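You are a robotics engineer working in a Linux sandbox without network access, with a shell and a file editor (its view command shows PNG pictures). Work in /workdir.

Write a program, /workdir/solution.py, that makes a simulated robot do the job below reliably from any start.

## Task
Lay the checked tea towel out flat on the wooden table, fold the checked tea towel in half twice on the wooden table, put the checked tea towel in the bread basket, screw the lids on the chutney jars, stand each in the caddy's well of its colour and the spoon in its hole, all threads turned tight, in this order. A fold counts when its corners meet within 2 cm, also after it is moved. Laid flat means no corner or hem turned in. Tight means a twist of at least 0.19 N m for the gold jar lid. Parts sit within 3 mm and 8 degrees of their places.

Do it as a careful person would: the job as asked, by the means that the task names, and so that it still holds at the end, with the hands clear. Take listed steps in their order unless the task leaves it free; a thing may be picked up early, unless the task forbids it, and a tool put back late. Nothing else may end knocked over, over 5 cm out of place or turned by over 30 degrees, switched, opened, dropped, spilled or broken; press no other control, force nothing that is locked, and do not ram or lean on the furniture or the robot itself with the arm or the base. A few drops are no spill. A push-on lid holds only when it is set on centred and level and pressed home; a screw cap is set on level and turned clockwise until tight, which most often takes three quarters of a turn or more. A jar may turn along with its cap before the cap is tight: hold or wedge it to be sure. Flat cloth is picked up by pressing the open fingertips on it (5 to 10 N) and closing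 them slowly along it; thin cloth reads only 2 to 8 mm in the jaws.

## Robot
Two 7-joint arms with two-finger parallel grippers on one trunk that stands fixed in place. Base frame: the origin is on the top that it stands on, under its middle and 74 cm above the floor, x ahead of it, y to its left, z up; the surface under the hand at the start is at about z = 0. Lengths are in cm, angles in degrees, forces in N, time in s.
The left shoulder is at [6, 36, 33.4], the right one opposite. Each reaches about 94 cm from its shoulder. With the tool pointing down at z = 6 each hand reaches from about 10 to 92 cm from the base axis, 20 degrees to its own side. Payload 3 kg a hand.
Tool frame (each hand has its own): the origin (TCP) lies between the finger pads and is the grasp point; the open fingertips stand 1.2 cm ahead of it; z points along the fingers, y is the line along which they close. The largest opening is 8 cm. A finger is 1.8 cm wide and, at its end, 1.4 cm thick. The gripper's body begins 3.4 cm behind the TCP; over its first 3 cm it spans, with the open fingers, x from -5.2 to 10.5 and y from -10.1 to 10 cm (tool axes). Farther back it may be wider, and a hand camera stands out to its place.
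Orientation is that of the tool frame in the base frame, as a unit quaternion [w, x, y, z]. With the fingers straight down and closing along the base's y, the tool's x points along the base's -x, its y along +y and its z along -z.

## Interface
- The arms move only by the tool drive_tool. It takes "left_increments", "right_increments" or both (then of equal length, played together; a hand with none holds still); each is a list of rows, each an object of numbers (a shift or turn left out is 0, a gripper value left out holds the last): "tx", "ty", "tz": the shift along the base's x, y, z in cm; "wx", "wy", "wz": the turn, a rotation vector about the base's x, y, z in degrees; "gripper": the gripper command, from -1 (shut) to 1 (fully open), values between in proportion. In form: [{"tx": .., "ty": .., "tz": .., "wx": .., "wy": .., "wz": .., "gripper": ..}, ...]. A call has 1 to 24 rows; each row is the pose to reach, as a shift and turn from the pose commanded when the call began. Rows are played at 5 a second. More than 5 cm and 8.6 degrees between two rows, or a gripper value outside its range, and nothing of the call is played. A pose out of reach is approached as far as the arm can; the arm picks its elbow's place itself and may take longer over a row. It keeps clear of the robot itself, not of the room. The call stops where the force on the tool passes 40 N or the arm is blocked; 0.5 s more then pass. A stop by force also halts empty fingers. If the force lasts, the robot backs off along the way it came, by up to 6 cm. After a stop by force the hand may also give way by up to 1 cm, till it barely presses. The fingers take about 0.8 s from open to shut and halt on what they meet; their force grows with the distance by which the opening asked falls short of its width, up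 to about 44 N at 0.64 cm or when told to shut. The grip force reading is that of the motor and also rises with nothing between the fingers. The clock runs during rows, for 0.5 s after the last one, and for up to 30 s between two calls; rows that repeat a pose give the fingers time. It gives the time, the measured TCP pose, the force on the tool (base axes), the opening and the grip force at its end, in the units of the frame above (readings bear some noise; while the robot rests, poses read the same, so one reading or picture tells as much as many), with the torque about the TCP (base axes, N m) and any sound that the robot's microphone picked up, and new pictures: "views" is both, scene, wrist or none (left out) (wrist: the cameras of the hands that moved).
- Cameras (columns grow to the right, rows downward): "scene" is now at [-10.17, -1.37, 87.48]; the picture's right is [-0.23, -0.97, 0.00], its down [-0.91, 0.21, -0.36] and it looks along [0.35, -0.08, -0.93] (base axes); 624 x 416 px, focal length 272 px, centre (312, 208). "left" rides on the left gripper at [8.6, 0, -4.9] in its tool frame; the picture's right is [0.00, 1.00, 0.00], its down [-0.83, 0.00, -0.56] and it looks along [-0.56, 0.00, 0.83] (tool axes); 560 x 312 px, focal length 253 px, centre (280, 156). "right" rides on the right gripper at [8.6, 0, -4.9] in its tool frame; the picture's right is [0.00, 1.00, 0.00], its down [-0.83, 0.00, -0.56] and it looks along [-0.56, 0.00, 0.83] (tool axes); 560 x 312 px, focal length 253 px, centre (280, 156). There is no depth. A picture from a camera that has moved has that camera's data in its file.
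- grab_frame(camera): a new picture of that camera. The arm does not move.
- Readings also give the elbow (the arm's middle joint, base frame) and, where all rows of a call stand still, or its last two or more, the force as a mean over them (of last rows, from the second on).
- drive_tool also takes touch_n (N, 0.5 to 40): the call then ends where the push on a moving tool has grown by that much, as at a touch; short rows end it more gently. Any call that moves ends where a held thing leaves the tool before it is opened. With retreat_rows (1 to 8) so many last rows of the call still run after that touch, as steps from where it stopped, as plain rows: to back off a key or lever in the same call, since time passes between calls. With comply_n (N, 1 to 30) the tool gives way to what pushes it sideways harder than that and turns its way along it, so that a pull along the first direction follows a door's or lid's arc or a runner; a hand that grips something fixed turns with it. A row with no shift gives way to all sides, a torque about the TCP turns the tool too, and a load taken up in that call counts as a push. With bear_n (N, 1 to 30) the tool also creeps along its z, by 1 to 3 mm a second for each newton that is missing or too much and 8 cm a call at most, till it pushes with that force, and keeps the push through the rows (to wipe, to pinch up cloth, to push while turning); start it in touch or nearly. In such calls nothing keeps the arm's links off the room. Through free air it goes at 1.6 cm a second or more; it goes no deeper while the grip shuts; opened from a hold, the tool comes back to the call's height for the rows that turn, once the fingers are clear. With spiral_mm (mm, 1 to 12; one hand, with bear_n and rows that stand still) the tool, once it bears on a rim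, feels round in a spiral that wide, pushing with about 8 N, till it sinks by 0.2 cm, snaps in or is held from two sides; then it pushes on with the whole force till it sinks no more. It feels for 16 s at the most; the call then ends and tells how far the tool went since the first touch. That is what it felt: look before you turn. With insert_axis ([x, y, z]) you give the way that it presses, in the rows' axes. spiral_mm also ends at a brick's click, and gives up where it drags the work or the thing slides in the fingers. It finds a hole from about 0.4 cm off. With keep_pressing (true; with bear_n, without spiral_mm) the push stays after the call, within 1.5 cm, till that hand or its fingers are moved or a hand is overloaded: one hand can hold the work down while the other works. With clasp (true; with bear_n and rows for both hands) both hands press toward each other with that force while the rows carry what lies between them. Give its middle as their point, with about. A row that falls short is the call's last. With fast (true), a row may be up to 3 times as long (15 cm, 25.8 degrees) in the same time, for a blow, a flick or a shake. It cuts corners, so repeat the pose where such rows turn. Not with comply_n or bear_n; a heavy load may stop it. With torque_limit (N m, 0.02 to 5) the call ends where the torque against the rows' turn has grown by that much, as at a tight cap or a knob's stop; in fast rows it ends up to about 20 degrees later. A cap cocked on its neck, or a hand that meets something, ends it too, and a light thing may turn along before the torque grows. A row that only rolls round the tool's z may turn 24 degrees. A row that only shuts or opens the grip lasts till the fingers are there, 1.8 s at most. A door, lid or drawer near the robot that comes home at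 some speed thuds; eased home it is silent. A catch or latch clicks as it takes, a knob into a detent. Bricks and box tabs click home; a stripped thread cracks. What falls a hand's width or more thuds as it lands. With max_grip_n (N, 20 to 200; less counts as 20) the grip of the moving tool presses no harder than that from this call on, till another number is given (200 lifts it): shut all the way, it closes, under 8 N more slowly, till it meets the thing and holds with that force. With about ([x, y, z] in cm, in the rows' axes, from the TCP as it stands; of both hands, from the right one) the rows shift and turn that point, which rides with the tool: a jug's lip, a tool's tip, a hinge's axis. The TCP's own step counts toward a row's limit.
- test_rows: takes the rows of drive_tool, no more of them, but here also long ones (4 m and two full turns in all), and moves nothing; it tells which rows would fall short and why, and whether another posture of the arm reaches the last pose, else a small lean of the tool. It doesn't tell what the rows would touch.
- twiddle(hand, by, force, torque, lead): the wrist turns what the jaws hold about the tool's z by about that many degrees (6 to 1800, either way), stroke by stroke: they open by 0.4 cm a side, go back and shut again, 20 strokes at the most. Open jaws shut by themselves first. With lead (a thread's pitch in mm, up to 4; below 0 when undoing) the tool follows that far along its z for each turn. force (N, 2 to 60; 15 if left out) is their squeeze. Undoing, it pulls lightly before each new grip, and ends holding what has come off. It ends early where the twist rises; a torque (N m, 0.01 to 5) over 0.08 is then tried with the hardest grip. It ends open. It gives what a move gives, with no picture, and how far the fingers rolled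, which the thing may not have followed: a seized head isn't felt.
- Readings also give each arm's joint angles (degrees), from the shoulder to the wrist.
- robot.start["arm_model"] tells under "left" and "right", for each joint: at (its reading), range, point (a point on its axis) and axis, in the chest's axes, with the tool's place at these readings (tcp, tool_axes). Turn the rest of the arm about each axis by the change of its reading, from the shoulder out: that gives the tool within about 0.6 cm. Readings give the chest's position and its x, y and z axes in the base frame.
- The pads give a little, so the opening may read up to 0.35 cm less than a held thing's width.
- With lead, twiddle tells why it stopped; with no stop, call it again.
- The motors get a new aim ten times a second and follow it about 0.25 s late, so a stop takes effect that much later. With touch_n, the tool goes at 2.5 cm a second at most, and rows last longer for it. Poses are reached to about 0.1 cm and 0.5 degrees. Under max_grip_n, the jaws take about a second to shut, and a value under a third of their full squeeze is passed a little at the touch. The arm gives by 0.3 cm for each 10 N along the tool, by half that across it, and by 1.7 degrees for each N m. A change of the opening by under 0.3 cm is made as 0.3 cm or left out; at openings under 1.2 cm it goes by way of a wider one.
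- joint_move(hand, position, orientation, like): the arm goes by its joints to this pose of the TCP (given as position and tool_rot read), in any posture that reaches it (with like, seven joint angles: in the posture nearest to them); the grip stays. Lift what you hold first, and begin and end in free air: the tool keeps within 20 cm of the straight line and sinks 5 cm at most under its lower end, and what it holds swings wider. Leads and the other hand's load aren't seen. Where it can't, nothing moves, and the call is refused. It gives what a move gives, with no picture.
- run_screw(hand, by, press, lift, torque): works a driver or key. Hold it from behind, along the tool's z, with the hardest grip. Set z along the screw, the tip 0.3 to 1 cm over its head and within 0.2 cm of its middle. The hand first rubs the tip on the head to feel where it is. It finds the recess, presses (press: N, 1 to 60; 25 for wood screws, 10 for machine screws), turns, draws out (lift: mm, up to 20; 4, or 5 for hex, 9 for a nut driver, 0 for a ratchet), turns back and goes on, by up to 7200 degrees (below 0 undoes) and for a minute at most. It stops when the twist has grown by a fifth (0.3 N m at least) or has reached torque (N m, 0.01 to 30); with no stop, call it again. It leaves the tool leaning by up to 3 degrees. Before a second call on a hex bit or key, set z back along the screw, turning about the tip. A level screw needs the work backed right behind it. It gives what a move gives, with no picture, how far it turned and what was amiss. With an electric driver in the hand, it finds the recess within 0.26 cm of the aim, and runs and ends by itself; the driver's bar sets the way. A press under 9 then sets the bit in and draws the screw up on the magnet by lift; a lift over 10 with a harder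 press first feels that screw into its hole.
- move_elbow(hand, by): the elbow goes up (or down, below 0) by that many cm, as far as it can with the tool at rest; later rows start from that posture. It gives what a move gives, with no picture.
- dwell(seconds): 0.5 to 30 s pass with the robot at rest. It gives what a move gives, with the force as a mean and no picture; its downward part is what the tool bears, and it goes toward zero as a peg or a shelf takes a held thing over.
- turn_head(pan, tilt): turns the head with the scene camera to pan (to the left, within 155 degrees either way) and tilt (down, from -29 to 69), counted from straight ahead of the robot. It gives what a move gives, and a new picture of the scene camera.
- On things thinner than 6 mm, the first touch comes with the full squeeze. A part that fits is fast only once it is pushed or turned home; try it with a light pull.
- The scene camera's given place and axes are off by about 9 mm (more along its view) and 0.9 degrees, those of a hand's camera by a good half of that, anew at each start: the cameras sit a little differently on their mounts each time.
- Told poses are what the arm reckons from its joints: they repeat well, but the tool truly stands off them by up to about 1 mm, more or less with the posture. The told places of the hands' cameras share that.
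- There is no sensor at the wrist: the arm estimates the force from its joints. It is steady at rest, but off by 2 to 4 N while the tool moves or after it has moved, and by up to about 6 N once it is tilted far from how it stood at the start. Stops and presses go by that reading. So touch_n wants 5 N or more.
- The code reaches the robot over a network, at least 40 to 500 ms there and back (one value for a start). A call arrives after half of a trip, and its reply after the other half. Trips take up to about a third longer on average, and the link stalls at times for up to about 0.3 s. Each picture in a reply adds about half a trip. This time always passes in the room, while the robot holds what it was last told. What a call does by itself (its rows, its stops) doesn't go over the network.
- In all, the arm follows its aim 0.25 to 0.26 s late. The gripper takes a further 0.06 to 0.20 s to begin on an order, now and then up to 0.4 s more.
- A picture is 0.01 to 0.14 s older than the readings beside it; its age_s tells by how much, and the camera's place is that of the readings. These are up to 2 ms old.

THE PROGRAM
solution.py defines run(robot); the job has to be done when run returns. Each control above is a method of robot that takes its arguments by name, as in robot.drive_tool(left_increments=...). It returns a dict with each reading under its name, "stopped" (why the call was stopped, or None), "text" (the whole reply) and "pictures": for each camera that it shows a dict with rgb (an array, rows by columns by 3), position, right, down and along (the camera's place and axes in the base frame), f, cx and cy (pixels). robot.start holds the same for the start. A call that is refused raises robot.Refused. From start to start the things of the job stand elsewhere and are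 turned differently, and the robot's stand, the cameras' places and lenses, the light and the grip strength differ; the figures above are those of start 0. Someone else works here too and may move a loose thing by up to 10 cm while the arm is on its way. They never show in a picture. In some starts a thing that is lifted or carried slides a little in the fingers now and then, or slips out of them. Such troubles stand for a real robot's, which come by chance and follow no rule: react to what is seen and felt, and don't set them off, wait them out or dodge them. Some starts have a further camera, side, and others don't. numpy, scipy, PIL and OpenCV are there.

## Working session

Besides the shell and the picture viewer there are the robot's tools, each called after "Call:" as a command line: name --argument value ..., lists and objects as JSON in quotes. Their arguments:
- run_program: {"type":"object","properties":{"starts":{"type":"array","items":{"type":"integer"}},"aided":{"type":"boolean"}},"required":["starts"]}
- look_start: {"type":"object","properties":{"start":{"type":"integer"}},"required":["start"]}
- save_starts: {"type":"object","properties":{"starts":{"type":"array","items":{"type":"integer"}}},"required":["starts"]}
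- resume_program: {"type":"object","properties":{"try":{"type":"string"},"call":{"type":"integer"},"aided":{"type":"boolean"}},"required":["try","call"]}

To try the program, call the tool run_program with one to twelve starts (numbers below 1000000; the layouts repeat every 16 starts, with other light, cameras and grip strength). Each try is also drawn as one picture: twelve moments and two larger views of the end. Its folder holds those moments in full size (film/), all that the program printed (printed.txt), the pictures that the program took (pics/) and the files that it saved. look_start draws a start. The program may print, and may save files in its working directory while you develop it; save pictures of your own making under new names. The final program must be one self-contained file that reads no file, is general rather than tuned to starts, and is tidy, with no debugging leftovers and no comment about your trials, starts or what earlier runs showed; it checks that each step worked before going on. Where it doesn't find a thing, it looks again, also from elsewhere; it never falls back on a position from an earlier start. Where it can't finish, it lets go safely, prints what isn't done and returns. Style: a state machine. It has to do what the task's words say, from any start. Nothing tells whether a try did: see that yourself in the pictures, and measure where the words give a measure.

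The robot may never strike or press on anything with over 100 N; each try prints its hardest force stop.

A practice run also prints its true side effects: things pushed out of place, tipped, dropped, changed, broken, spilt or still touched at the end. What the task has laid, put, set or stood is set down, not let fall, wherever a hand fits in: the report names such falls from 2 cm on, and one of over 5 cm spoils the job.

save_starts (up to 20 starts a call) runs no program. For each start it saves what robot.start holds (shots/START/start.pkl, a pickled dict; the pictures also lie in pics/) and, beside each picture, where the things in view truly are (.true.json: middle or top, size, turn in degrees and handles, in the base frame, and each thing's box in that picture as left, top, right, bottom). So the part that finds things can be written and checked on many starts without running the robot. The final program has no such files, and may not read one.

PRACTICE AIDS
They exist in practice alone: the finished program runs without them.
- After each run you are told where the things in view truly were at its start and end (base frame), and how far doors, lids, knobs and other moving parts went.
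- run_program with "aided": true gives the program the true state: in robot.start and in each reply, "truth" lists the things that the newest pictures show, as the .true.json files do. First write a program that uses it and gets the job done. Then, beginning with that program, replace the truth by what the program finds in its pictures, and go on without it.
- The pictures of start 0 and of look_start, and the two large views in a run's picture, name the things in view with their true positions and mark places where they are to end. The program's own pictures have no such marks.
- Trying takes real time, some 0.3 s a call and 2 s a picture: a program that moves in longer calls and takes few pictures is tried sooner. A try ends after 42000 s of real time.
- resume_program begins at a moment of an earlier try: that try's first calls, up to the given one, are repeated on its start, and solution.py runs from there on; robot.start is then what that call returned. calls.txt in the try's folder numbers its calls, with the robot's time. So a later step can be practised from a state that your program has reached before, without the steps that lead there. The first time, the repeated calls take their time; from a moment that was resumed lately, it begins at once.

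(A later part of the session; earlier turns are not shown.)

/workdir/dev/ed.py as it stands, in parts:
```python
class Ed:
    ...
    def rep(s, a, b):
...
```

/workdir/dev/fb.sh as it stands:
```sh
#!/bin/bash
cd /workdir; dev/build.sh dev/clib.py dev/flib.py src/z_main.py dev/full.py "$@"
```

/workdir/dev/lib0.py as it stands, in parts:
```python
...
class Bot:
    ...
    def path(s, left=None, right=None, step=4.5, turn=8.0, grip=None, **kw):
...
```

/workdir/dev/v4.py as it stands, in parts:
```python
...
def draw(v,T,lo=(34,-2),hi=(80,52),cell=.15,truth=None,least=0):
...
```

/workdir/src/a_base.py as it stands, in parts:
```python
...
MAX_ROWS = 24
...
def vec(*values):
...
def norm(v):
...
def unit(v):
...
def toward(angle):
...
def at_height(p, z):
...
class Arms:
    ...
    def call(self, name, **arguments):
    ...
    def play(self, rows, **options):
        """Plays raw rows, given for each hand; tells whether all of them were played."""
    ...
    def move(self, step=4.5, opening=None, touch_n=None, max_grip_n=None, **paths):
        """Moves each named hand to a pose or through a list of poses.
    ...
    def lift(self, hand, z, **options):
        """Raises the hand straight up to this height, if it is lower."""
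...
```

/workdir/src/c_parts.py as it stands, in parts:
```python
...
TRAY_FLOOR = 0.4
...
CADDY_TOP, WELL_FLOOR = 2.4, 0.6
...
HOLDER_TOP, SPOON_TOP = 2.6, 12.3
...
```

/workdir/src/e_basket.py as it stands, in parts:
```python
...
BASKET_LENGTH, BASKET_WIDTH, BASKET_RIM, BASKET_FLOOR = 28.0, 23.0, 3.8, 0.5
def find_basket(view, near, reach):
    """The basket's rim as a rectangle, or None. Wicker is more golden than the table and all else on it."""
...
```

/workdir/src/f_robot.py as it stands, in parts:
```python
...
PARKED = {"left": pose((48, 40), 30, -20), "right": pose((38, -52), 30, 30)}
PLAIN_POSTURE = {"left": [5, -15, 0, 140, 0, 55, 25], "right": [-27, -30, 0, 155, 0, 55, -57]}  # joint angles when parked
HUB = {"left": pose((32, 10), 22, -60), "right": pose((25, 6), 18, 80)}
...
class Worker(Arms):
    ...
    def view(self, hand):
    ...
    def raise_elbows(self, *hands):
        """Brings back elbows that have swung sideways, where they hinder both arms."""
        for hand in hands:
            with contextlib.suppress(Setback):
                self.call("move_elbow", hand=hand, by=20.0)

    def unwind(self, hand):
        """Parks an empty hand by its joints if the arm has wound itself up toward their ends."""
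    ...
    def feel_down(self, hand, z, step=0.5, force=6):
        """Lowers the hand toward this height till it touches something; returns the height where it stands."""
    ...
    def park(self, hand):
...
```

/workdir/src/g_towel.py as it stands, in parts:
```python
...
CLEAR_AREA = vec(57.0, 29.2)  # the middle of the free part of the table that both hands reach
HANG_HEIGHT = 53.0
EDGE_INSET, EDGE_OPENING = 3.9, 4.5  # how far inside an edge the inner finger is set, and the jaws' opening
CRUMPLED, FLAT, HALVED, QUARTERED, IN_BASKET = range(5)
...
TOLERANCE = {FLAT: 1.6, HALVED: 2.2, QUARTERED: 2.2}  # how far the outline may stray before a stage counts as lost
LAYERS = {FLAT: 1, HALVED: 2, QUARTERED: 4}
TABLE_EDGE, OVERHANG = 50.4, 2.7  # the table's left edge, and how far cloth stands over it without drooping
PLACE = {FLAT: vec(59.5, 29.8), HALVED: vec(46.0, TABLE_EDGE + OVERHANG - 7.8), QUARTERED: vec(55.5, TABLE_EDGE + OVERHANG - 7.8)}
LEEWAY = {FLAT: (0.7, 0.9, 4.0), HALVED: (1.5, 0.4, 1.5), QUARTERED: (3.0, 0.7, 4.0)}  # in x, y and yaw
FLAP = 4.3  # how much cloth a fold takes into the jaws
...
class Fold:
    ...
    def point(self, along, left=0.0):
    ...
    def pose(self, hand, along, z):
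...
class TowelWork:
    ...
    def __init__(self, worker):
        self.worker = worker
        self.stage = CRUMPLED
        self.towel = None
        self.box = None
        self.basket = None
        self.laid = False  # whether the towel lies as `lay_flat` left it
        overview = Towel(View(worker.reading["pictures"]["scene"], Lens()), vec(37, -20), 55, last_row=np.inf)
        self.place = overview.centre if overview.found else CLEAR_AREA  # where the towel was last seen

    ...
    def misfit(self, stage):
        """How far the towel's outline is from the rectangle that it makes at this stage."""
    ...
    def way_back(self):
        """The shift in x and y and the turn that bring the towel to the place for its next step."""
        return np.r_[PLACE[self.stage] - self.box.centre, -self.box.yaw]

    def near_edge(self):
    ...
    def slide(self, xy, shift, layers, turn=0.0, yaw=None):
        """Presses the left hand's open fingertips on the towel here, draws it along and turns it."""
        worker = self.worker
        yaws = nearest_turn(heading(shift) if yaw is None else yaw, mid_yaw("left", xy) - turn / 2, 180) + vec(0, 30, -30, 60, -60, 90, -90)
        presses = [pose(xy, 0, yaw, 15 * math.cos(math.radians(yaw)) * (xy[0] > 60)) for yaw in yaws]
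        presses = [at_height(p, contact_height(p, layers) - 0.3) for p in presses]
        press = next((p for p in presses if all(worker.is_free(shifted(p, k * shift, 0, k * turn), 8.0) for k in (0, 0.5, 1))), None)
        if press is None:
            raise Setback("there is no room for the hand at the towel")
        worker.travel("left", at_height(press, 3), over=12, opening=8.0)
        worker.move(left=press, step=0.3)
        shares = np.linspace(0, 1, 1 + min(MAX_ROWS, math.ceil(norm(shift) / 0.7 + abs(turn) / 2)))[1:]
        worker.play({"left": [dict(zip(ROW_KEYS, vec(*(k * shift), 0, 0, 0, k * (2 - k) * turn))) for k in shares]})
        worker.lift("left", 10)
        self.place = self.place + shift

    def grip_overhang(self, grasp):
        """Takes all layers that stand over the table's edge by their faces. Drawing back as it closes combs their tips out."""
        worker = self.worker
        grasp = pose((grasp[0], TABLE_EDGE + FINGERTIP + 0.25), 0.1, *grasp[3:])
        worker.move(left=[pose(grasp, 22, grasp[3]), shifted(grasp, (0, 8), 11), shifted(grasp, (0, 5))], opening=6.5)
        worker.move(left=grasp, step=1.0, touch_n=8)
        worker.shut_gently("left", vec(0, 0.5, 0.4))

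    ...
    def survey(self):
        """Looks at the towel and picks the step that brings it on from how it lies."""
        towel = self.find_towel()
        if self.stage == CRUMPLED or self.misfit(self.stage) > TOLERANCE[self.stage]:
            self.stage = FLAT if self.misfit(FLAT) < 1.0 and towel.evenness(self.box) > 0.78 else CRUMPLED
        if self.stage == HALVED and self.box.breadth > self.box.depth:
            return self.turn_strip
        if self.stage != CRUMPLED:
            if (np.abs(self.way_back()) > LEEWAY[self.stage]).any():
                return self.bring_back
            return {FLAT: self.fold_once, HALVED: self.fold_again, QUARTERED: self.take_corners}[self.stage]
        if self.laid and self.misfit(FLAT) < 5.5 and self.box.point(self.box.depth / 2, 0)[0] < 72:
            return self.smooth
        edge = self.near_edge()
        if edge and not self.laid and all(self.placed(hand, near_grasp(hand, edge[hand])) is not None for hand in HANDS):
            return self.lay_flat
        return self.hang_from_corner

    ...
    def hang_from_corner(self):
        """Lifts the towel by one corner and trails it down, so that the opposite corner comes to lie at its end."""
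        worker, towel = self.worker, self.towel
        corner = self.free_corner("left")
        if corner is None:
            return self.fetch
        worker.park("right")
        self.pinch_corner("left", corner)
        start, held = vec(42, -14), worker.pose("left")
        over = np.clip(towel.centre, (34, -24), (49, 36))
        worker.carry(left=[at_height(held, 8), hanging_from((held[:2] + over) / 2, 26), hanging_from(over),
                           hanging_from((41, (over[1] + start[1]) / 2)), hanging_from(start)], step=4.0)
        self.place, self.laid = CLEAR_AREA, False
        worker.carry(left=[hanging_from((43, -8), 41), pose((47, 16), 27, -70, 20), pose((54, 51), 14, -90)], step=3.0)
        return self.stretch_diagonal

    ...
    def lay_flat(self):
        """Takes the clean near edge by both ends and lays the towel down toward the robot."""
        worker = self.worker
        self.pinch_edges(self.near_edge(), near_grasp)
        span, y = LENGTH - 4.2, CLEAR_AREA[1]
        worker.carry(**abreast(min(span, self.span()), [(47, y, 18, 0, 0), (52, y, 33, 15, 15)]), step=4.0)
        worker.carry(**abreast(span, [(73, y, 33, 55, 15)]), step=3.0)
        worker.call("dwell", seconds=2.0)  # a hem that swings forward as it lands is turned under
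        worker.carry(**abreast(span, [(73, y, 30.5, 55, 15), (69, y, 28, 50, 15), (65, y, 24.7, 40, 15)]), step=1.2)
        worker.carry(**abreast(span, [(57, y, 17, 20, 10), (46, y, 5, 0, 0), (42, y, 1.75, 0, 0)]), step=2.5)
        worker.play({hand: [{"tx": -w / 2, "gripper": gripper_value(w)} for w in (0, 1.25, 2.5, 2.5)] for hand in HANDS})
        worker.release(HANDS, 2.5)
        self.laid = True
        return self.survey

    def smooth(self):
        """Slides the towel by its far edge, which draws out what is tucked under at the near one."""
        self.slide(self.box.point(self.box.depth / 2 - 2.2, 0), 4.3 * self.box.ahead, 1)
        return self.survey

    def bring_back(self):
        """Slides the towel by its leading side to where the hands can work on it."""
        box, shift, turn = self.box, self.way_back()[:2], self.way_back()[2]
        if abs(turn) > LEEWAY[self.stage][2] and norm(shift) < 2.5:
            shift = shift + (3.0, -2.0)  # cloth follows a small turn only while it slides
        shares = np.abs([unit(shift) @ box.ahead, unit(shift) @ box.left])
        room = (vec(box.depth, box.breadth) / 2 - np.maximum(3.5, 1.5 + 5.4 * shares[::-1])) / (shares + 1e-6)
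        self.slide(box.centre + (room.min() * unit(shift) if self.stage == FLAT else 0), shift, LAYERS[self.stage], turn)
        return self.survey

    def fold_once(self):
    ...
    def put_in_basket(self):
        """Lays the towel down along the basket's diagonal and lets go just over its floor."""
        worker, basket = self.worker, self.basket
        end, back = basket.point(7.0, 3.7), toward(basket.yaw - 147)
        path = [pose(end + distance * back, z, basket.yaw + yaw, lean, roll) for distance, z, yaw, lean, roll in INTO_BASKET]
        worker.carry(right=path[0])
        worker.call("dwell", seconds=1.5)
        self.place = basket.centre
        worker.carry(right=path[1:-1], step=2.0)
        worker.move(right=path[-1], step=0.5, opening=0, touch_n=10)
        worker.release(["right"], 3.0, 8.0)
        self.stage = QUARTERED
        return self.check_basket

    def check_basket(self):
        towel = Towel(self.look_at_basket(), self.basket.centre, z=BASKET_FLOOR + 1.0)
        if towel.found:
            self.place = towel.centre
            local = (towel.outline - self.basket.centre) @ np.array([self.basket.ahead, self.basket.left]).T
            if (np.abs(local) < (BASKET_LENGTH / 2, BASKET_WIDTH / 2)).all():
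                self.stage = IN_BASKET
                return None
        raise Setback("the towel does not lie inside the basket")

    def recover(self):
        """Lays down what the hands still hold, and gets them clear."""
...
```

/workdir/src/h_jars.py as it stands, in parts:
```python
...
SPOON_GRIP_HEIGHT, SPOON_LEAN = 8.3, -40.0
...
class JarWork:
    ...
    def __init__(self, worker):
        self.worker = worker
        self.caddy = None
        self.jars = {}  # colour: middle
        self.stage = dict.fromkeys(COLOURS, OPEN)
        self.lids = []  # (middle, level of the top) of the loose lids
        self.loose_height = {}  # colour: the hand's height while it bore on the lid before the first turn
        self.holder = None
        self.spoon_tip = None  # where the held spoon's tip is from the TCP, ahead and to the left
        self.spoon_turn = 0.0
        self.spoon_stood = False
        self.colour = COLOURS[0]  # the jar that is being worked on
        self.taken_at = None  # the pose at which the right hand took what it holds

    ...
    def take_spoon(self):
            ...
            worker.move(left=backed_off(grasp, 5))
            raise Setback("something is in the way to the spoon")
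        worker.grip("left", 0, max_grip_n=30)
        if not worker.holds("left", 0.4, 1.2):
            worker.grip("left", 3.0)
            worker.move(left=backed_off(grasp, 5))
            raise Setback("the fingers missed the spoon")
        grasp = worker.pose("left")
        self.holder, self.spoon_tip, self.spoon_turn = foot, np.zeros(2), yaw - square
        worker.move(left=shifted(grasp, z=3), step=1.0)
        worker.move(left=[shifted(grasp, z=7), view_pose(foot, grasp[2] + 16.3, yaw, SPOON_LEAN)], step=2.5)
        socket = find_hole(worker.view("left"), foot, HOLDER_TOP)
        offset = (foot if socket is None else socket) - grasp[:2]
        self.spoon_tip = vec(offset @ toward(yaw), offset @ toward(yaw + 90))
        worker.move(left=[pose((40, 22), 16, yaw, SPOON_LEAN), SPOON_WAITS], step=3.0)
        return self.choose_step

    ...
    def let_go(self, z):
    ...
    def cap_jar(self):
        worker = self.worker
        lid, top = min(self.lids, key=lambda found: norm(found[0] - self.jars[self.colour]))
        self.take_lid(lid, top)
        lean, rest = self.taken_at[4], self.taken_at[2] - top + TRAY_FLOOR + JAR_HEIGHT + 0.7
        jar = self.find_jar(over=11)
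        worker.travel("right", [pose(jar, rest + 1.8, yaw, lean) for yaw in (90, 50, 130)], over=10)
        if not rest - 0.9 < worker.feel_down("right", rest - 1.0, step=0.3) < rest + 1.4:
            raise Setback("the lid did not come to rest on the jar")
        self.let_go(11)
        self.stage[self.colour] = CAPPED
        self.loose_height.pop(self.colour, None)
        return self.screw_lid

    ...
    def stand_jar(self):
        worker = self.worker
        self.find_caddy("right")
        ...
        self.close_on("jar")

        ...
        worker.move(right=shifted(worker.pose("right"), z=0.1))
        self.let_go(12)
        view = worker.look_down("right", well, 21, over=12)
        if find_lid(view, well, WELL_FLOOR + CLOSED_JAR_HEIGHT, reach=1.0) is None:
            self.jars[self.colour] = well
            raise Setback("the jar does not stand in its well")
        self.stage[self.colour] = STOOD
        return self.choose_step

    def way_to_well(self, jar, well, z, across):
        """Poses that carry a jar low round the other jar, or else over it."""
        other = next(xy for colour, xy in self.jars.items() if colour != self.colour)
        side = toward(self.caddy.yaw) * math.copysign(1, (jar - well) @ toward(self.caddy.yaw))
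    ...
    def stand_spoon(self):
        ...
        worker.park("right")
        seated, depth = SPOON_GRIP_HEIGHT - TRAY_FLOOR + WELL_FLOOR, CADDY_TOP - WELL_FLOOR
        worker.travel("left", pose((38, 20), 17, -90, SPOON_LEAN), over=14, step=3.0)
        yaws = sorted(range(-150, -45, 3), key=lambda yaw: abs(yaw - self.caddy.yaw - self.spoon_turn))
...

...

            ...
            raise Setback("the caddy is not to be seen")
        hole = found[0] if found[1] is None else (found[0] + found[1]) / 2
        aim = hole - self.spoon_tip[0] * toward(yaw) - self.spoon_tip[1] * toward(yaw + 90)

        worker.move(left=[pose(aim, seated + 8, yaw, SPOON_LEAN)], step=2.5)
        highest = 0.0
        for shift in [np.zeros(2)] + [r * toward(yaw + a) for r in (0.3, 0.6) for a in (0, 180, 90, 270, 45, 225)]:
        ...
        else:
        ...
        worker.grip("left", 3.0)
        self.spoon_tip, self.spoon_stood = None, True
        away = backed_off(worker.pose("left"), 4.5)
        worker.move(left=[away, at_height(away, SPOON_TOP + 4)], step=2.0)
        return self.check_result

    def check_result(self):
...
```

```bash
cd /workdir; python3 dev/seq.py 159 | cut -c1-420; python3 dev/seq.py 133 | cut -c1-420; python3 dev/seq.py 114 | cut -c1-300; cat dev/seq.py
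```

```text
start32 (.31) HD(.44) E@91(.68) L@119(.97) B(1.00) F1@152(.50) B(.51) F2@195(.26) P@260C!STOP !STOP !ot_slide_into_its_well r None
start34 (.31) HD(.43) E@91(.70) L@116(.98) S(.98) HD(.39) E@177(.54) HD!_the_hand_at_the_towel (.33) r(.30) HD(.41) E@245(.53) HD!_the_hand_at_the_towel (.19) r(.18) HD(.25) E@313(.36) HD(.44) E@355(.63) HD(.37) E@408(.52) HD(.34) E@448 .51
start35 (.31) HD(.43) E@93(.66) L@118(.99) B(1.00) F1@151!STOP !STOP (.51) B(.51) F2@199(.27) P@262C!STOP !STOP  None
start36 (.31) HD(.43) E@91(.68) L@119(.97) B(.99) F1@152(.52) B(.52) F2@195(.26) P@260!.4,_-15.0,_-15.0,_0.0] r!2.0,_2.2,_-15.3,_16.9] !owel_is_not_to_be_seen r!2.0,_2.2,_-15.1,_17.5] !owel_is_not_to_be_seen r!2.0,_2.2,_-15.1,_17.5] !owel_is_not_to_be_seen r!2.0,_2.2,_-15.3,_16.9] !owel_is_not_to_be_seen r!2.0,_2.2,_-15.3,_16.9] !owel_is_not_to_be_seen r!2.0,_2.2,_-15.3,_16.9] !owel_is_not_to_be_seen r!2.0,_2.1,_-15.
start37 (.31) HD(.43) E@100(.72) L@128(.97) B(.99) F1@161(.52) B(.52) F2@204(.26) P@267C!STOP  None
start38 (.31) HD(.43) E@99(.69) L@127(.99) B(1.00) F1@160(.50) B(.53) F2@203(.26) P@266C None
start39 (.31) HD(.46) E@91!STOP (.69) L@120(.98) S(1.00) F1@153(.48) B(.49) B(.49) F2@203(.27) P@268C!no_longer_where_it_was r!no_longer_where_it_was r!STOP !STOP !ld_thing_left_the_tool rr None
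start40 (.31) HD(.46) E@91(.72) L@116(.98) B(1.00) B(1.00) F1@157(.52) B(.52) F2@200(.27) P@265C!_lie_inside_the_basket rHD(.37) E@324(.51) H!STOP D(.29) E@364(.52) HD(.45) E@404(.69) L@429!STOP (.98) B(.98) B(.96) F1@471(.50) B(.52) F2@514(.27) P@579C!_lie_inside_the_basket rHT!owel_lies_out_of_reach r None
start41 (.31) HD(.45) E@93(.73) L@118(.98) S(1.00) B(.99) F1@159!STOP (.52) B(.51) F2@205(.26) P@268C None
start42 (.31) HD(.42) E@91(.73) L@119(.97) B(.99) F1@152(.51) B(.51) F2@195!STOP (.26) P@260C!STOP !STOP  None
start16 (.31) HD(.46) E@89(.67) L@114(.98) S(.98) B(.99) F1@154(.51) B(.51) F2@196(.26) P@233C!_18.0,_80.0,_0.0,_0.0] r!_18.0,_80.0,_0.0,_0.0] r None
start17 (.31) HD(.46) E@89(.68) L@130(.99) B(.98) F1@162(.50) B(.50) F2@208(.26) P@245!.5,_-92.0,_-15.0,_0.0] r(.24) P@302!_the_hand_at_the_towel rP@314!_the_hand_at_the_towel rP@326!_the_hand_at_the_towel rP@338!_the_hand_at_the_towel rP@350!_the_hand_at_the_towel rP@362!_the_hand_at_the_towel rP@374!_the_hand_at_the_towel rP@386!_the_hand_at_the_towel rP@398!_the_hand_at_the_towel rP@410!_the_hand_at_the_towel rP@4
start18 (.31) HD(.41) E@89(.69) L@114(.98) B(.98) F1@146(.50) B(.52) F2@188(.26) P@225!STOP !ld_thing_left_the_tool r(.26) P@247C None
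start19 (.31) HD(.46) E@89(.63) L@114(.90) S(.97) HD(.37) E@174(.57) HD!_the_hand_at_the_towel (.37) r(.36) HD(.32) E@241 .52
start20 (.31) HD(.45) E@97(.69) L@122(.93) S(.97) HD(.47) E@182(.54) HD(.45) E@224(.76) L@249 None
start21 (.31) H!3.0,_-146.8,_0.0,_0.0] r(.31) HD(.46) E@108(.71) HD(.40) E@177(.56) HD(.49) E@216(.76) HD(.30) E@269(.56) HD(.45) E@308 .52
start22 (.31) HD(.43) E@97(.71) L@138(.91) S(.98) B(.98) F1@178(.50) B(.50) F2@220(.26) P@257C!ot_slide_into_its_well rrrrrrrrrrrrrrrrrrrrrrrrrrrrrrrrrrrrrrrr None
start23 (.31) HD(.42) E@89(.76) H!,_3.9,_72.2,_0.0,_0.0] r(.76) H!,_3.9,_71.1,_0.0,_0.0] r(.76) H!,_3.9,_72.5,_0.0,_0.0] r(.76) H!,_3.9,_72.3,_0.0,_0.0] r(.76) H!,_3.9,_72.5,_0.0,_0.0] r(.76) HD(.42) E@207(.54) HD(.40) E@246(.69) HD(.33) E@317 .48
start24 (.31) HD(.47) E@89(.73) L@114(.97) B(.98) F1@146(.50) B(.50) F2@188(.26) P@225C!3.2,_45.0,_-22.0,_0.0] rrrrrrrrrrrrrrrrrrrrrrrrrrrrrrrrrrrrrr None
start25 (.31) HD(.43) E@89(.66) HD(.43) E@142(.55) HD(.52) E@181(.73) HD(.32) E@250 .50
start0 (.31) HD(.37) E@93(.72) HD(.41) E@144(.52) HD(.42) E@183(.79) L@206(.95) B(.96) B(.97) F1@246!STOP !id_not_take_all_layers r(.96) F1@269(.50) B(.50) B(.50) F2@324(.27) H!STOP D!_the_hand_at_the_towel (.24) r None
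start1 (.31) HD(.44) E@91(.75) HD(.35) E@158(.55) HD(.39) E@200(.67) L@239(.97) S(.99) F1@271(.51) B(.51) F2@318(.28) P@356C None
start10 (.31) HD(.46) E@89(.80) L@128!no_longer_where_it_was r(.80) L@146(.98) S(.99) F1@178(.51) B(.50) F2@225(.25) HD!_the_hand_at_the_towel (.32) r(.28) HD(.51) E@317(.52) HD!STOP !e_from_after_the_stop) (.23) r(.69) HD!_3.0,_-90.0,_0.0,_0.0] (.23) r None
start11 (.31) HD(.46) E@89(.76) L@128(.97) S(.99) B(.99) F1@168(.51) B(.50) F2@215(.27) P@253C None
start12 (.31) HD(.31) E@91(.55) HD(.41) E@130(.73) L@169(.96) S(.99) F1@201!STOP (.51) B(.52) HD(.29) E@280(.34) HD(.42) E@322 .52
start2 (.31) HD(.46) E@89(.72) HD(.42) E@140(.55) HD(.38) E@179(.71) L@202(.96) B(.98) HD(.39) E@262(.55) HD(.47) E@301 .49
start3 (.31) HD(.47) E@89(.73) L@128(.98) B(1.00) F1@160(.50) B(.51) B(.52) F2@215(.27) P@253C None
start6 (.31) HD(.41) E@89(.80) L@112(.98) S(1.00) B(.99) F1@152(.50) B(.51) F2@199!STOP !_30.0,_30.0,_0.0,_0.0] r!30.0,_-20.0,_0.0,_0.0] (.27) P@242C None
start7 (.31) HD(.44) E@89(.71) L@112(.97) S(.99) F1@144(.51) B(.51) F2@191(.27) P@229C None
start8 (.31) HD(.33) E@91(.59) HD(.25) E@133(.34) H!STOP D!_the_hand_at_the_towel (.22) r(.18) HD(.35) E@200(.60) L@223(.95) S(.96) B(.97) F1@263!STOP (.48) B(.48) F2@311!STOP !id_not_take_all_layers r(.48) F2@336!STOP (.27) P@374C None
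import sys,re,glob
ab=dict(survey='',hang_from_corner='H',stretch_diagonal='D',spread_from_edge='E',lay_flat='L',smooth='S',bring_back='B',fold_once='F1',fold_again='F2',put_in_basket='P',recover='r',fetch='T',check_basket='C')
for d in sorted(glob.glob('/workdir/runs/%s_start*'%sys.argv[1])):
    out=[];last=None
    for l in open(d+'/log.txt'):
        w=l.split()
        if not w: continue
        if w[0] in ab and 'call' in l:
            if ab[w[0]]: out.append('%s%s%s'%('' if last is None else '(%s) '%last, ab[w[0]], '@'+w[-1] if ab[w[0]] in('L','F1','F2','P','E') else ''));last=None
        elif w[0]=='open': last=w[1][1:] if w[1][0]=='0' else w[1]
        elif w[0]=='SETBACK': out.append('!'+' '.join(w[1:])[-22:].replace(' ','_')+' ')
        elif w[0]=='STOP': out.append('!STOP ')
    print(d.split('_')[-1], ''.join(out), last)
```

```bash
cd /workdir; grep -vE "^(MOUNTS|WOOD|POSTS|variant|\[)" runs/159_start34/log.txt | sed -n '/^lay_flat/,/^hang_from/p' | head -24 | cut -c1-220; for s in 19 20 22; do grep -vE "^(MOUNTS|WOOD|POSTS|variant|\[)" runs/133_start$s/log.txt | sed -n '/^lay_flat/,/^hang_from\|^fold_once/p' | grep -E "look|open" | head -4 | cut -c1-220; done; cat dev/m2.py; ls runs/159_start34/pics | head -60 | tr '\n' ' '
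```

```text
lay_flat  177.4 call 116
   press l F7.3 dz-0.04 r0.32 r F4.3 dz-0.01 r-0.26
   pinch l [ 45.1   45.73 -86.62] w1.18 r [47.83 10.12 97.88] w0.24
survey  218.6 call 135
   look l True [53.43 29.91] 31.4x39.7 y4.1 s2.21 e0.78 (70.4,11.3|0.89) (67.5,50.8|0.86) (38.9,49.3|0.81) (39.7,8.8|0.64) 
         open 0.98 top 2.0 [[39.8,9.5,0.2],[70.4,11.3,0.3],[67.2,50.7,0.1],[40.8,46.7,0.1]] 
smooth  228.8 call 141
survey  238.2 call 146
   look l True [57.38 30.17] 31.8x39.3 y4.2 s1.58 e0.84 (74.3,11.6|0.88) (43.2,9.3|0.87) (71.4,51.1|0.85) (41.9,49.2|0.78) 
         open 0.98 top 2.2 [[43.3,9.8,0.1],[74.3,11.6,0.3],[71.2,51.0,0.1],[42.5,47.5,0.1]] 
hang_from_corner  240.9 call 149
   look l True [53.94 29.67] 31.1x37.6 y-4.0 s2.33 e0.60 (71.0,47.3|0.85) (65.8,8.7|0.79) (39.7,49.4|0.78) (40.0,9.5|0.64) 
         open 0.90 top 3.1 [[41.2,10.4,0.1],[65.7,8.8,0.4],[70.5,47.1,0.1],[39.7,49.0,0.1]] 
   look l True [57.72 29.13] 31.8x38.8 y-5.4 s2.09 e0.66 (75.3,47.0|0.85) (44.0,50.0|0.84) (40.8,10.3|0.71) (70.7,9.4|0.65) 
         open 0.97 top 1.7 [[40.9,10.8,0.1],[70.6,9.4,0.5],[74.7,46.9,0.1],[43.9,49.6,0.1]] 
   look l False [53.7  28.46] 31.0x38.8 y-4.3 s2.87 e0.33 (70.5,46.9|0.87) (66.3,7.6|0.87) 
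         open 0.93 top 3.0 [[41.1,9.7,0.6],[66.3,7.2,0.1],[70.3,46.5,0.1],[39.7,47.8,0.3]] 
   look l True [57.5  28.17] 31.7x39.0 y-4.5 s1.58 e0.70 (74.7,46.5|0.87) (43.3,48.7|0.87) (70.4,7.3|0.80) (42.1,9.3|0.69) 
         open 0.97 top 2.1 [[43.3,10.1,0.2],[70.6,6.9,0.1],[74.5,46.2,0.1],[43.4,48.3,0.1]] 
   look l True [54.44 28.32] 29.1x39.5 y-3.5 s1.87 e0.77 (70.2,46.8|0.87) (66.5,7.3|0.86) (39.1,9.1|0.67) 
         open 0.91 top 2.6 [[41.6,10.1,0.1],[66.7,7.4,0.5],[70.2,46.5,0.1],[39.8,48.7,0.1]] 
   look l True [57.15 28.09] 31.7x39.2 y-4.5 s0.83 e0.89 (74.2,46.7|0.88) (39.7,9.8|0.87) (42.9,48.9|0.87) (70.5,7.1|0.86) 
         open 0.98 top 0.9 [[40.2,10.1,0.1],[70.7,7.2,0.5],[74.0,46.4,0.1],[43.3,48.5,0.1]] 
import sys,cv2,numpy as np,glob
sys.path.insert(0,'/workdir/dev'); from data import grid
cols,scale=int(sys.argv[1]),float(sys.argv[2]); ims=[];lab=[]
for a in sys.argv[3:]:
    d,sel=a.split(':'); fs=sorted(glob.glob('/workdir/runs/%s*/pics/*.png'%d),key=lambda f:int(f.split('/')[-1].split('_')[0]))
    fs=[f for f in fs if not f.split('/')[-1].startswith('000') and 'scene' not in f]
    for s in sel.split(','):
        f=fs[int(s[1:])] if s[0]=='#' else [f for f in fs if int(f.split('/')[-1].split('_')[0])==int(s)][0]
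        ims.append(cv2.resize(cv2.imread(f),None,fx=scale,fy=scale,interpolation=cv2.INTER_AREA)[...,::-1]); lab.append(d+' '+f.split('/')[-1][:-4])
grid(ims,cols,'/tmp/m.png',lab)
000_left.json 000_left.png 000_right.json 000_right.png 000_scene.json 000_scene.png 000_side.json 000_side.png 005_right.json 005_right.png 008_right.json 008_right.png 012_right.json 012_right.png 015_right.json 015_right.png 019_right.json 019_right.png 022_right.json 022_right.png 026_right.json 026_right.png 033_left.json 033_left.png 037_left.json 037_left.png 040_left.json 040_left.png 043_left.json 043_left.png 047_left.json 047_left.png 051_left.json 051_left.png 054_left.json 054_left.png 061_left.json 061_left.png 073_left.json 073_left.png 077_left.json 077_left.png 093_right.json 093_right.png 096_right.json 096_right.png 115_left.json 115_left.png 118_left.json 118_left.png 141_left.json 141_left.png 148_left.json 148_left.png 149_right.json 149_right.png 170_left.json 170_left.png 179_left.json 179_left.png 
```

```bash
cd /workdir; python3 - <<'E'
import cv2,numpy as np
ims=[cv2.resize(cv2.imread('runs/159_start34/pics/%s_left.png'%n)[20:240,130:430],None,fx=2,fy=2,interpolation=cv2.INTER_CUBIC) for n in ('141','170','179')]
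cv2.imwrite('/tmp/m.png',np.hstack(ims))
E
```

```text
(no output)
```

View /tmp/m.png

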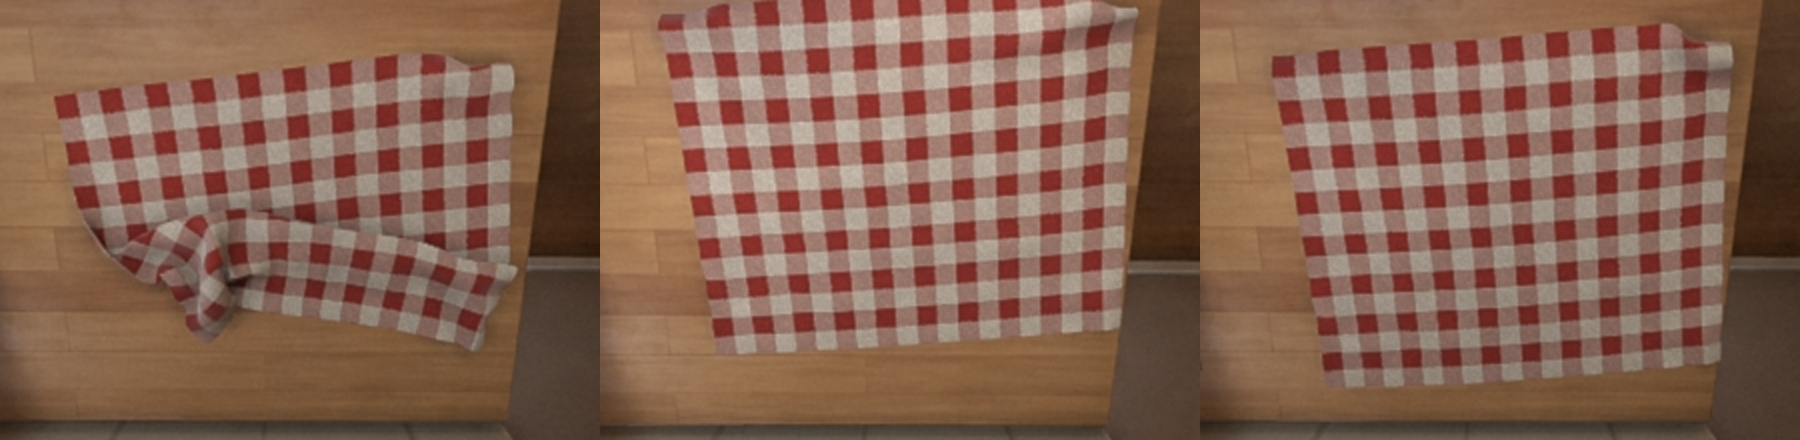

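```bash
cd /workdir; cat dev/ed.py; python3 - <<'E'
import sys; sys.path.insert(0,'dev')
from ed import Ed
with Ed('src/f_robot.py') as e:
    e.rep('"left": [5, -15, 0, 140, 0, 55, 25]', '"left": [5, -20, 0, 145, 0, 55, -25]')
with Ed('src/h_jars.py') as e:
    e.rep('''        if not rest - 0.9 < worker.feel_down("right", rest - 1.0, step=0.3) < rest + 1.4:
''', '''        if worker.feel_down("right", rest - 1.0, step=0.3) > rest + 0.2:  # it stands on the neck's rim
            worker.play({"right": [{"tz": 0.0}] * 2}, bear_n=10, spiral_mm=4, insert_axis=[0.0, 0.0, -1.0])
        if not rest - 0.9 < worker.pose("right")[2] < rest + 1.4:
''')
    e.rep('''        self.spoon_turn = 0.0
''', '''        self.spoon_yaw = self.spoon_turn = 0.0  # the hand's yaw as it took the spoon, and how far that was from square
''')
    e.rep('self.holder, self.spoon_tip, self.spoon_turn = foot, np.zeros(2), yaw - square', 'self.holder, self.spoon_tip, self.spoon_yaw, self.spoon_turn = foot, np.zeros(2), yaw, yaw - square')
    e.rep('''        seated, depth = SPOON_GRIP_HEIGHT - TRAY_FLOOR + WELL_FLOOR, CADDY_TOP - WELL_FLOOR
''', '''        seated = SPOON_GRIP_HEIGHT - TRAY_FLOOR + WELL_FLOOR
''')
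    e.rep('''        hole = found[0] if found[1] is None else (found[0] + found[1]) / 2
        aim = hole - self.spoon_tip[0] * toward(yaw) - self.spoon_tip[1] * toward(yaw + 90)

        worker.move(left=[pose(aim, seated + 8, yaw, SPOON_LEAN)], step=2.5)
''', '''        self.lower_spoon(found[0] if found[1] is None else (found[0] + found[1]) / 2, yaw, seated, CADDY_TOP - WELL_FLOOR)
        self.spoon_stood = True
        return self.check_result

    def lower_spoon(self, hole, yaw, seated, depth):
        """Feels the spoon's tip into a hole of this depth, lets go and draws the hand away."""
        worker = self.worker
        aim = hole - self.spoon_tip[0] * toward(yaw) - self.spoon_tip[1] * toward(yaw + 90)
        worker.move(left=pose(aim, seated + 8, yaw, SPOON_LEAN), step=2.5)
''')
    e.rep('''        self.spoon_tip, self.spoon_stood = None, True
''', '''        self.spoon_tip = None
''')
    e.rep('''        worker.move(left=[away, at_height(away, SPOON_TOP + 4)], step=2.0)
        return self.check_result
''', '''        worker.move(left=[away, at_height(away, SPOON_TOP + 4)], step=2.0)
''')
    e.rep('''            self.let_go(12)
        self.taken_at = None

''', '''            self.let_go(12)
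        self.taken_at = None

    def put_spoon_back(self):
        """Frees the left hand if it still holds the spoon."""
        if self.spoon_tip is not None:
            self.worker.park("right")
            self.worker.lift("left", 17)
            self.lower_spoon(self.holder, self.spoon_yaw, SPOON_GRIP_HEIGHT, HOLDER_TOP - TRAY_FLOOR)

''')
with Ed('src/z_main.py') as e:
    e.rep('''            with contextlib.suppress(Setback):
                work.recover()
            break
''', '''            for let_go in (work.recover, jars.put_spoon_back):
                with contextlib.suppress(Setback):
                    let_go()
            break
''')
with Ed('src/g_towel.py') as e:
    e.rep('LAYERS = {FLAT: 1,', 'LAYERS = {CRUMPLED: 1, FLAT: 1,')
    e.rep('LEEWAY = {FLAT: (0.7, 0.9, 4.0)', 'LEEWAY = {FLAT: (0.7, 0.9, 7.0)')
    e.rep('''HANG_HEIGHT = 53.0
''', '''ROOM = vec(38.0, 5.0), vec(76.7, 53.0)  # the least and greatest x and y that the spread towel is slid to
HANG_HEIGHT = 53.0
''')
    e.rep('''        self.laid = False  # whether the towel lies as `lay_flat` left it
''', '''        self.laid = self.smoothed = 0  # how often it was laid down since it hung, and smoothed since it was laid down
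''')
    e.rep('''        return np.r_[PLACE[self.stage] - self.box.centre, -self.box.yaw]
''', '''        x, y = PLACE[self.stage] - self.box.centre
        return vec(min(x, ROOM[1][0] - self.box.corners()[:, 0].max()), y, -self.box.yaw)
''')
    e.rep('''        if self.laid and self.misfit(FLAT) < 5.5 and self.box.point(self.box.depth / 2, 0)[0] < 72:
''', '''        if self.laid and self.smoothed < 2 and self.misfit(FLAT) < 5.5:
''')
    e.rep('if edge and not self.laid and all(', 'if edge and self.laid < 3 and all(')
    e.rep('self.place, self.laid = CLEAR_AREA, False', 'self.place, self.laid = CLEAR_AREA, 0')
    e.rep('''        self.laid = True
''', '''        self.laid, self.smoothed = self.laid + 1, 0
''')
    e.rep('''        """Slides the towel by its far edge, which draws out what is tucked under at the near one."""
        self.slide(self.box.point(self.box.depth / 2 - 2.2, 0), 4.3 * self.box.ahead, 1)
        return self.survey
''', '''        """Draws out what is tucked under: slides the towel away from its near edge, and next time from its worst corner."""
        corners = self.box.corners()
        worst = max(corners, key=lambda xy: np.linalg.norm(self.towel.outline - xy, axis=1).min())
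        away = np.sign(self.box.centre - worst) if self.smoothed else self.box.ahead
        self.smoothed += 1
        self.draw(np.clip(4.3 * away, ROOM[0] - corners.min(axis=0), ROOM[1] - corners.max(axis=0)))
        return self.survey
''')
    e.rep('''        """Slides the towel by its leading side to where the hands can work on it."""
        box, shift, turn = self.box, self.way_back()[:2], self.way_back()[2]
        if abs(turn) > LEEWAY[self.stage][2] and norm(shift) < 2.5:
            shift = shift + (3.0, -2.0)  # cloth follows a small turn only while it slides
        shares = np.abs([unit(shift) @ box.ahead, unit(shift) @ box.left])
        room = (vec(box.depth, box.breadth) / 2 - np.maximum(3.5, 1.5 + 5.4 * shares[::-1])) / (shares + 1e-6)
        self.slide(box.centre + (room.min() * unit(shift) if self.stage == FLAT else 0), shift, LAYERS[self.stage], turn)
        return self.survey
''', '''        """Slides the towel to where the hands can work on it."""
        shift, turn = self.way_back()[:2], self.way_back()[2]
        if abs(turn) > LEEWAY[self.stage][2] and norm(shift) < 2.5:  # cloth follows a small turn only while it slides
            shift = shift + 3.5 * unit(CLEAR_AREA - (5, 0) - PLACE[self.stage])
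        self.draw(shift, turn)
        return self.survey
''')
    e.rep('''    def grip_overhang(self, grasp):
''', '''    def draw(self, shift, turn=0.0):
        """Slides the spread towel by its leading side, or the folded one by its middle."""
        box = self.box
        shares = np.abs([unit(shift) @ box.ahead, unit(shift) @ box.left])
        room = (vec(box.depth, box.breadth) / 2 - np.maximum(3.0, 1.5 + 5.4 * shares[::-1])) / (shares + 1e-6)
        self.slide(box.centre + (room.min() * unit(shift) if self.stage <= FLAT else 0), shift, LAYERS[self.stage], turn)

    def grip_overhang(self, grasp):
''')
    e.rep('1 + min(MAX_ROWS, math.ceil(norm(shift) / 0.7 + abs(turn) / 2)))', '1 + min(MAX_ROWS, int(1 + norm(shift) / 0.7 + abs(turn) / 2)))')
    e.rep('''        worker.call("dwell", seconds=1.5)
        self.place = basket.centre
''', '''        worker.call("dwell", seconds=1.5)
        seen = find_basket(worker.view("right"), basket.centre, 14)
        if seen is not None and norm(seen.centre - basket.centre) > 2.0:
            self.basket = seen
            return self.put_in_basket
        self.place = basket.centre
''')
    e.rep('(np.abs(local) < (BASKET_LENGTH / 2, BASKET_WIDTH / 2)).all()', '(np.abs(local) < vec(BASKET_LENGTH, BASKET_WIDTH) / 2 + 1.0).all()')
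E
grep -n "HOLDER_TOP\|TRAY_FLOOR =" src/c_parts.py | head -3; ls runs/174_start37/pics | tr '\n' ' '; tail -30 runs/174_start37/calls.txt | cut -c1-150
```

```text
class Ed:
    def __init__(s, p): s.p = '/workdir/' + p; s.s = open(s.p).read()
    def __enter__(s): return s
    def __exit__(s, t, *a):
        if t is None: open(s.p, 'w').write(s.s)
    def rep(s, a, b):
        assert s.s.count(a) == 1, (s.s.count(a), a); s.s = s.s.replace(a, b)
    def between(s, a, b, new):
        i = s.s.index(a); j = s.s.index(b, i) if b else len(s.s); s.s = s.s[:i] + new + s.s[j:]
7:TRAY_FLOOR = 0.4
13:HOLDER_TOP, SPOON_TOP = 2.6, 12.3
175:    tan = cv2.GaussianBlur(np.nan_to_num(tanness(view, grid.xy, HOLDER_TOP), nan=0.5), (0, 0), 1.0)
266_left.json 266_left.png 270_left.json 270_left.png 279_left.json 279_left.png 282_left.json 282_left.png 289_left.json 289_left.png 293_right.json 293_right.png 301_right.json 301_right.png 307_right.json 307_right.png 315_right.json 315_right.png 318_right.json 318_right.png 244 412.3 s drive_tool
245 413.3 s drive_tool
246 413.4 s grab_frame
247 417.2 s drive_tool
248 417.2 s test_rows
249 419.2 s drive_tool
250 419.3 s grab_frame
251 419.8 s test_rows
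252 424.1 s drive_tool
253 430.2 s drive_tool
254 432.6 s drive_tool
255 440.6 s drive_tool
256 441.6 s drive_tool
257 441.6 s grab_frame
258 443.1 s drive_tool
259 444.4 s drive_tool
260 444.5 s test_rows
261 447.9 s drive_tool
262 450.5 s move_elbow
263 450.6 s grab_frame
264 455.4 s drive_tool
265 457.5 s dwell
266 462.1 s drive_tool
267 463.4 s drive_tool
268 464.6 s drive_tool
269 465.4 s drive_tool
270 465.5 s grab_frame
271 465.6 s test_rows
272 471.0 s drive_tool
273 471.1 s grab_frame
```

```bash
cd /workdir; grep -c "def draw\|def put_spoon_back\|spiral_mm" src/g_towel.py src/h_jars.py; sed -i "s/fold_again='F2',/fold_again='F2',turn_strip='TS',open_flap='O',take_corners='K',/" dev/seq.py; dev/fb.sh; wc -l solution.py
```

```text
src/g_towel.py:1
src/h_jars.py:2
2125 solution.py
```

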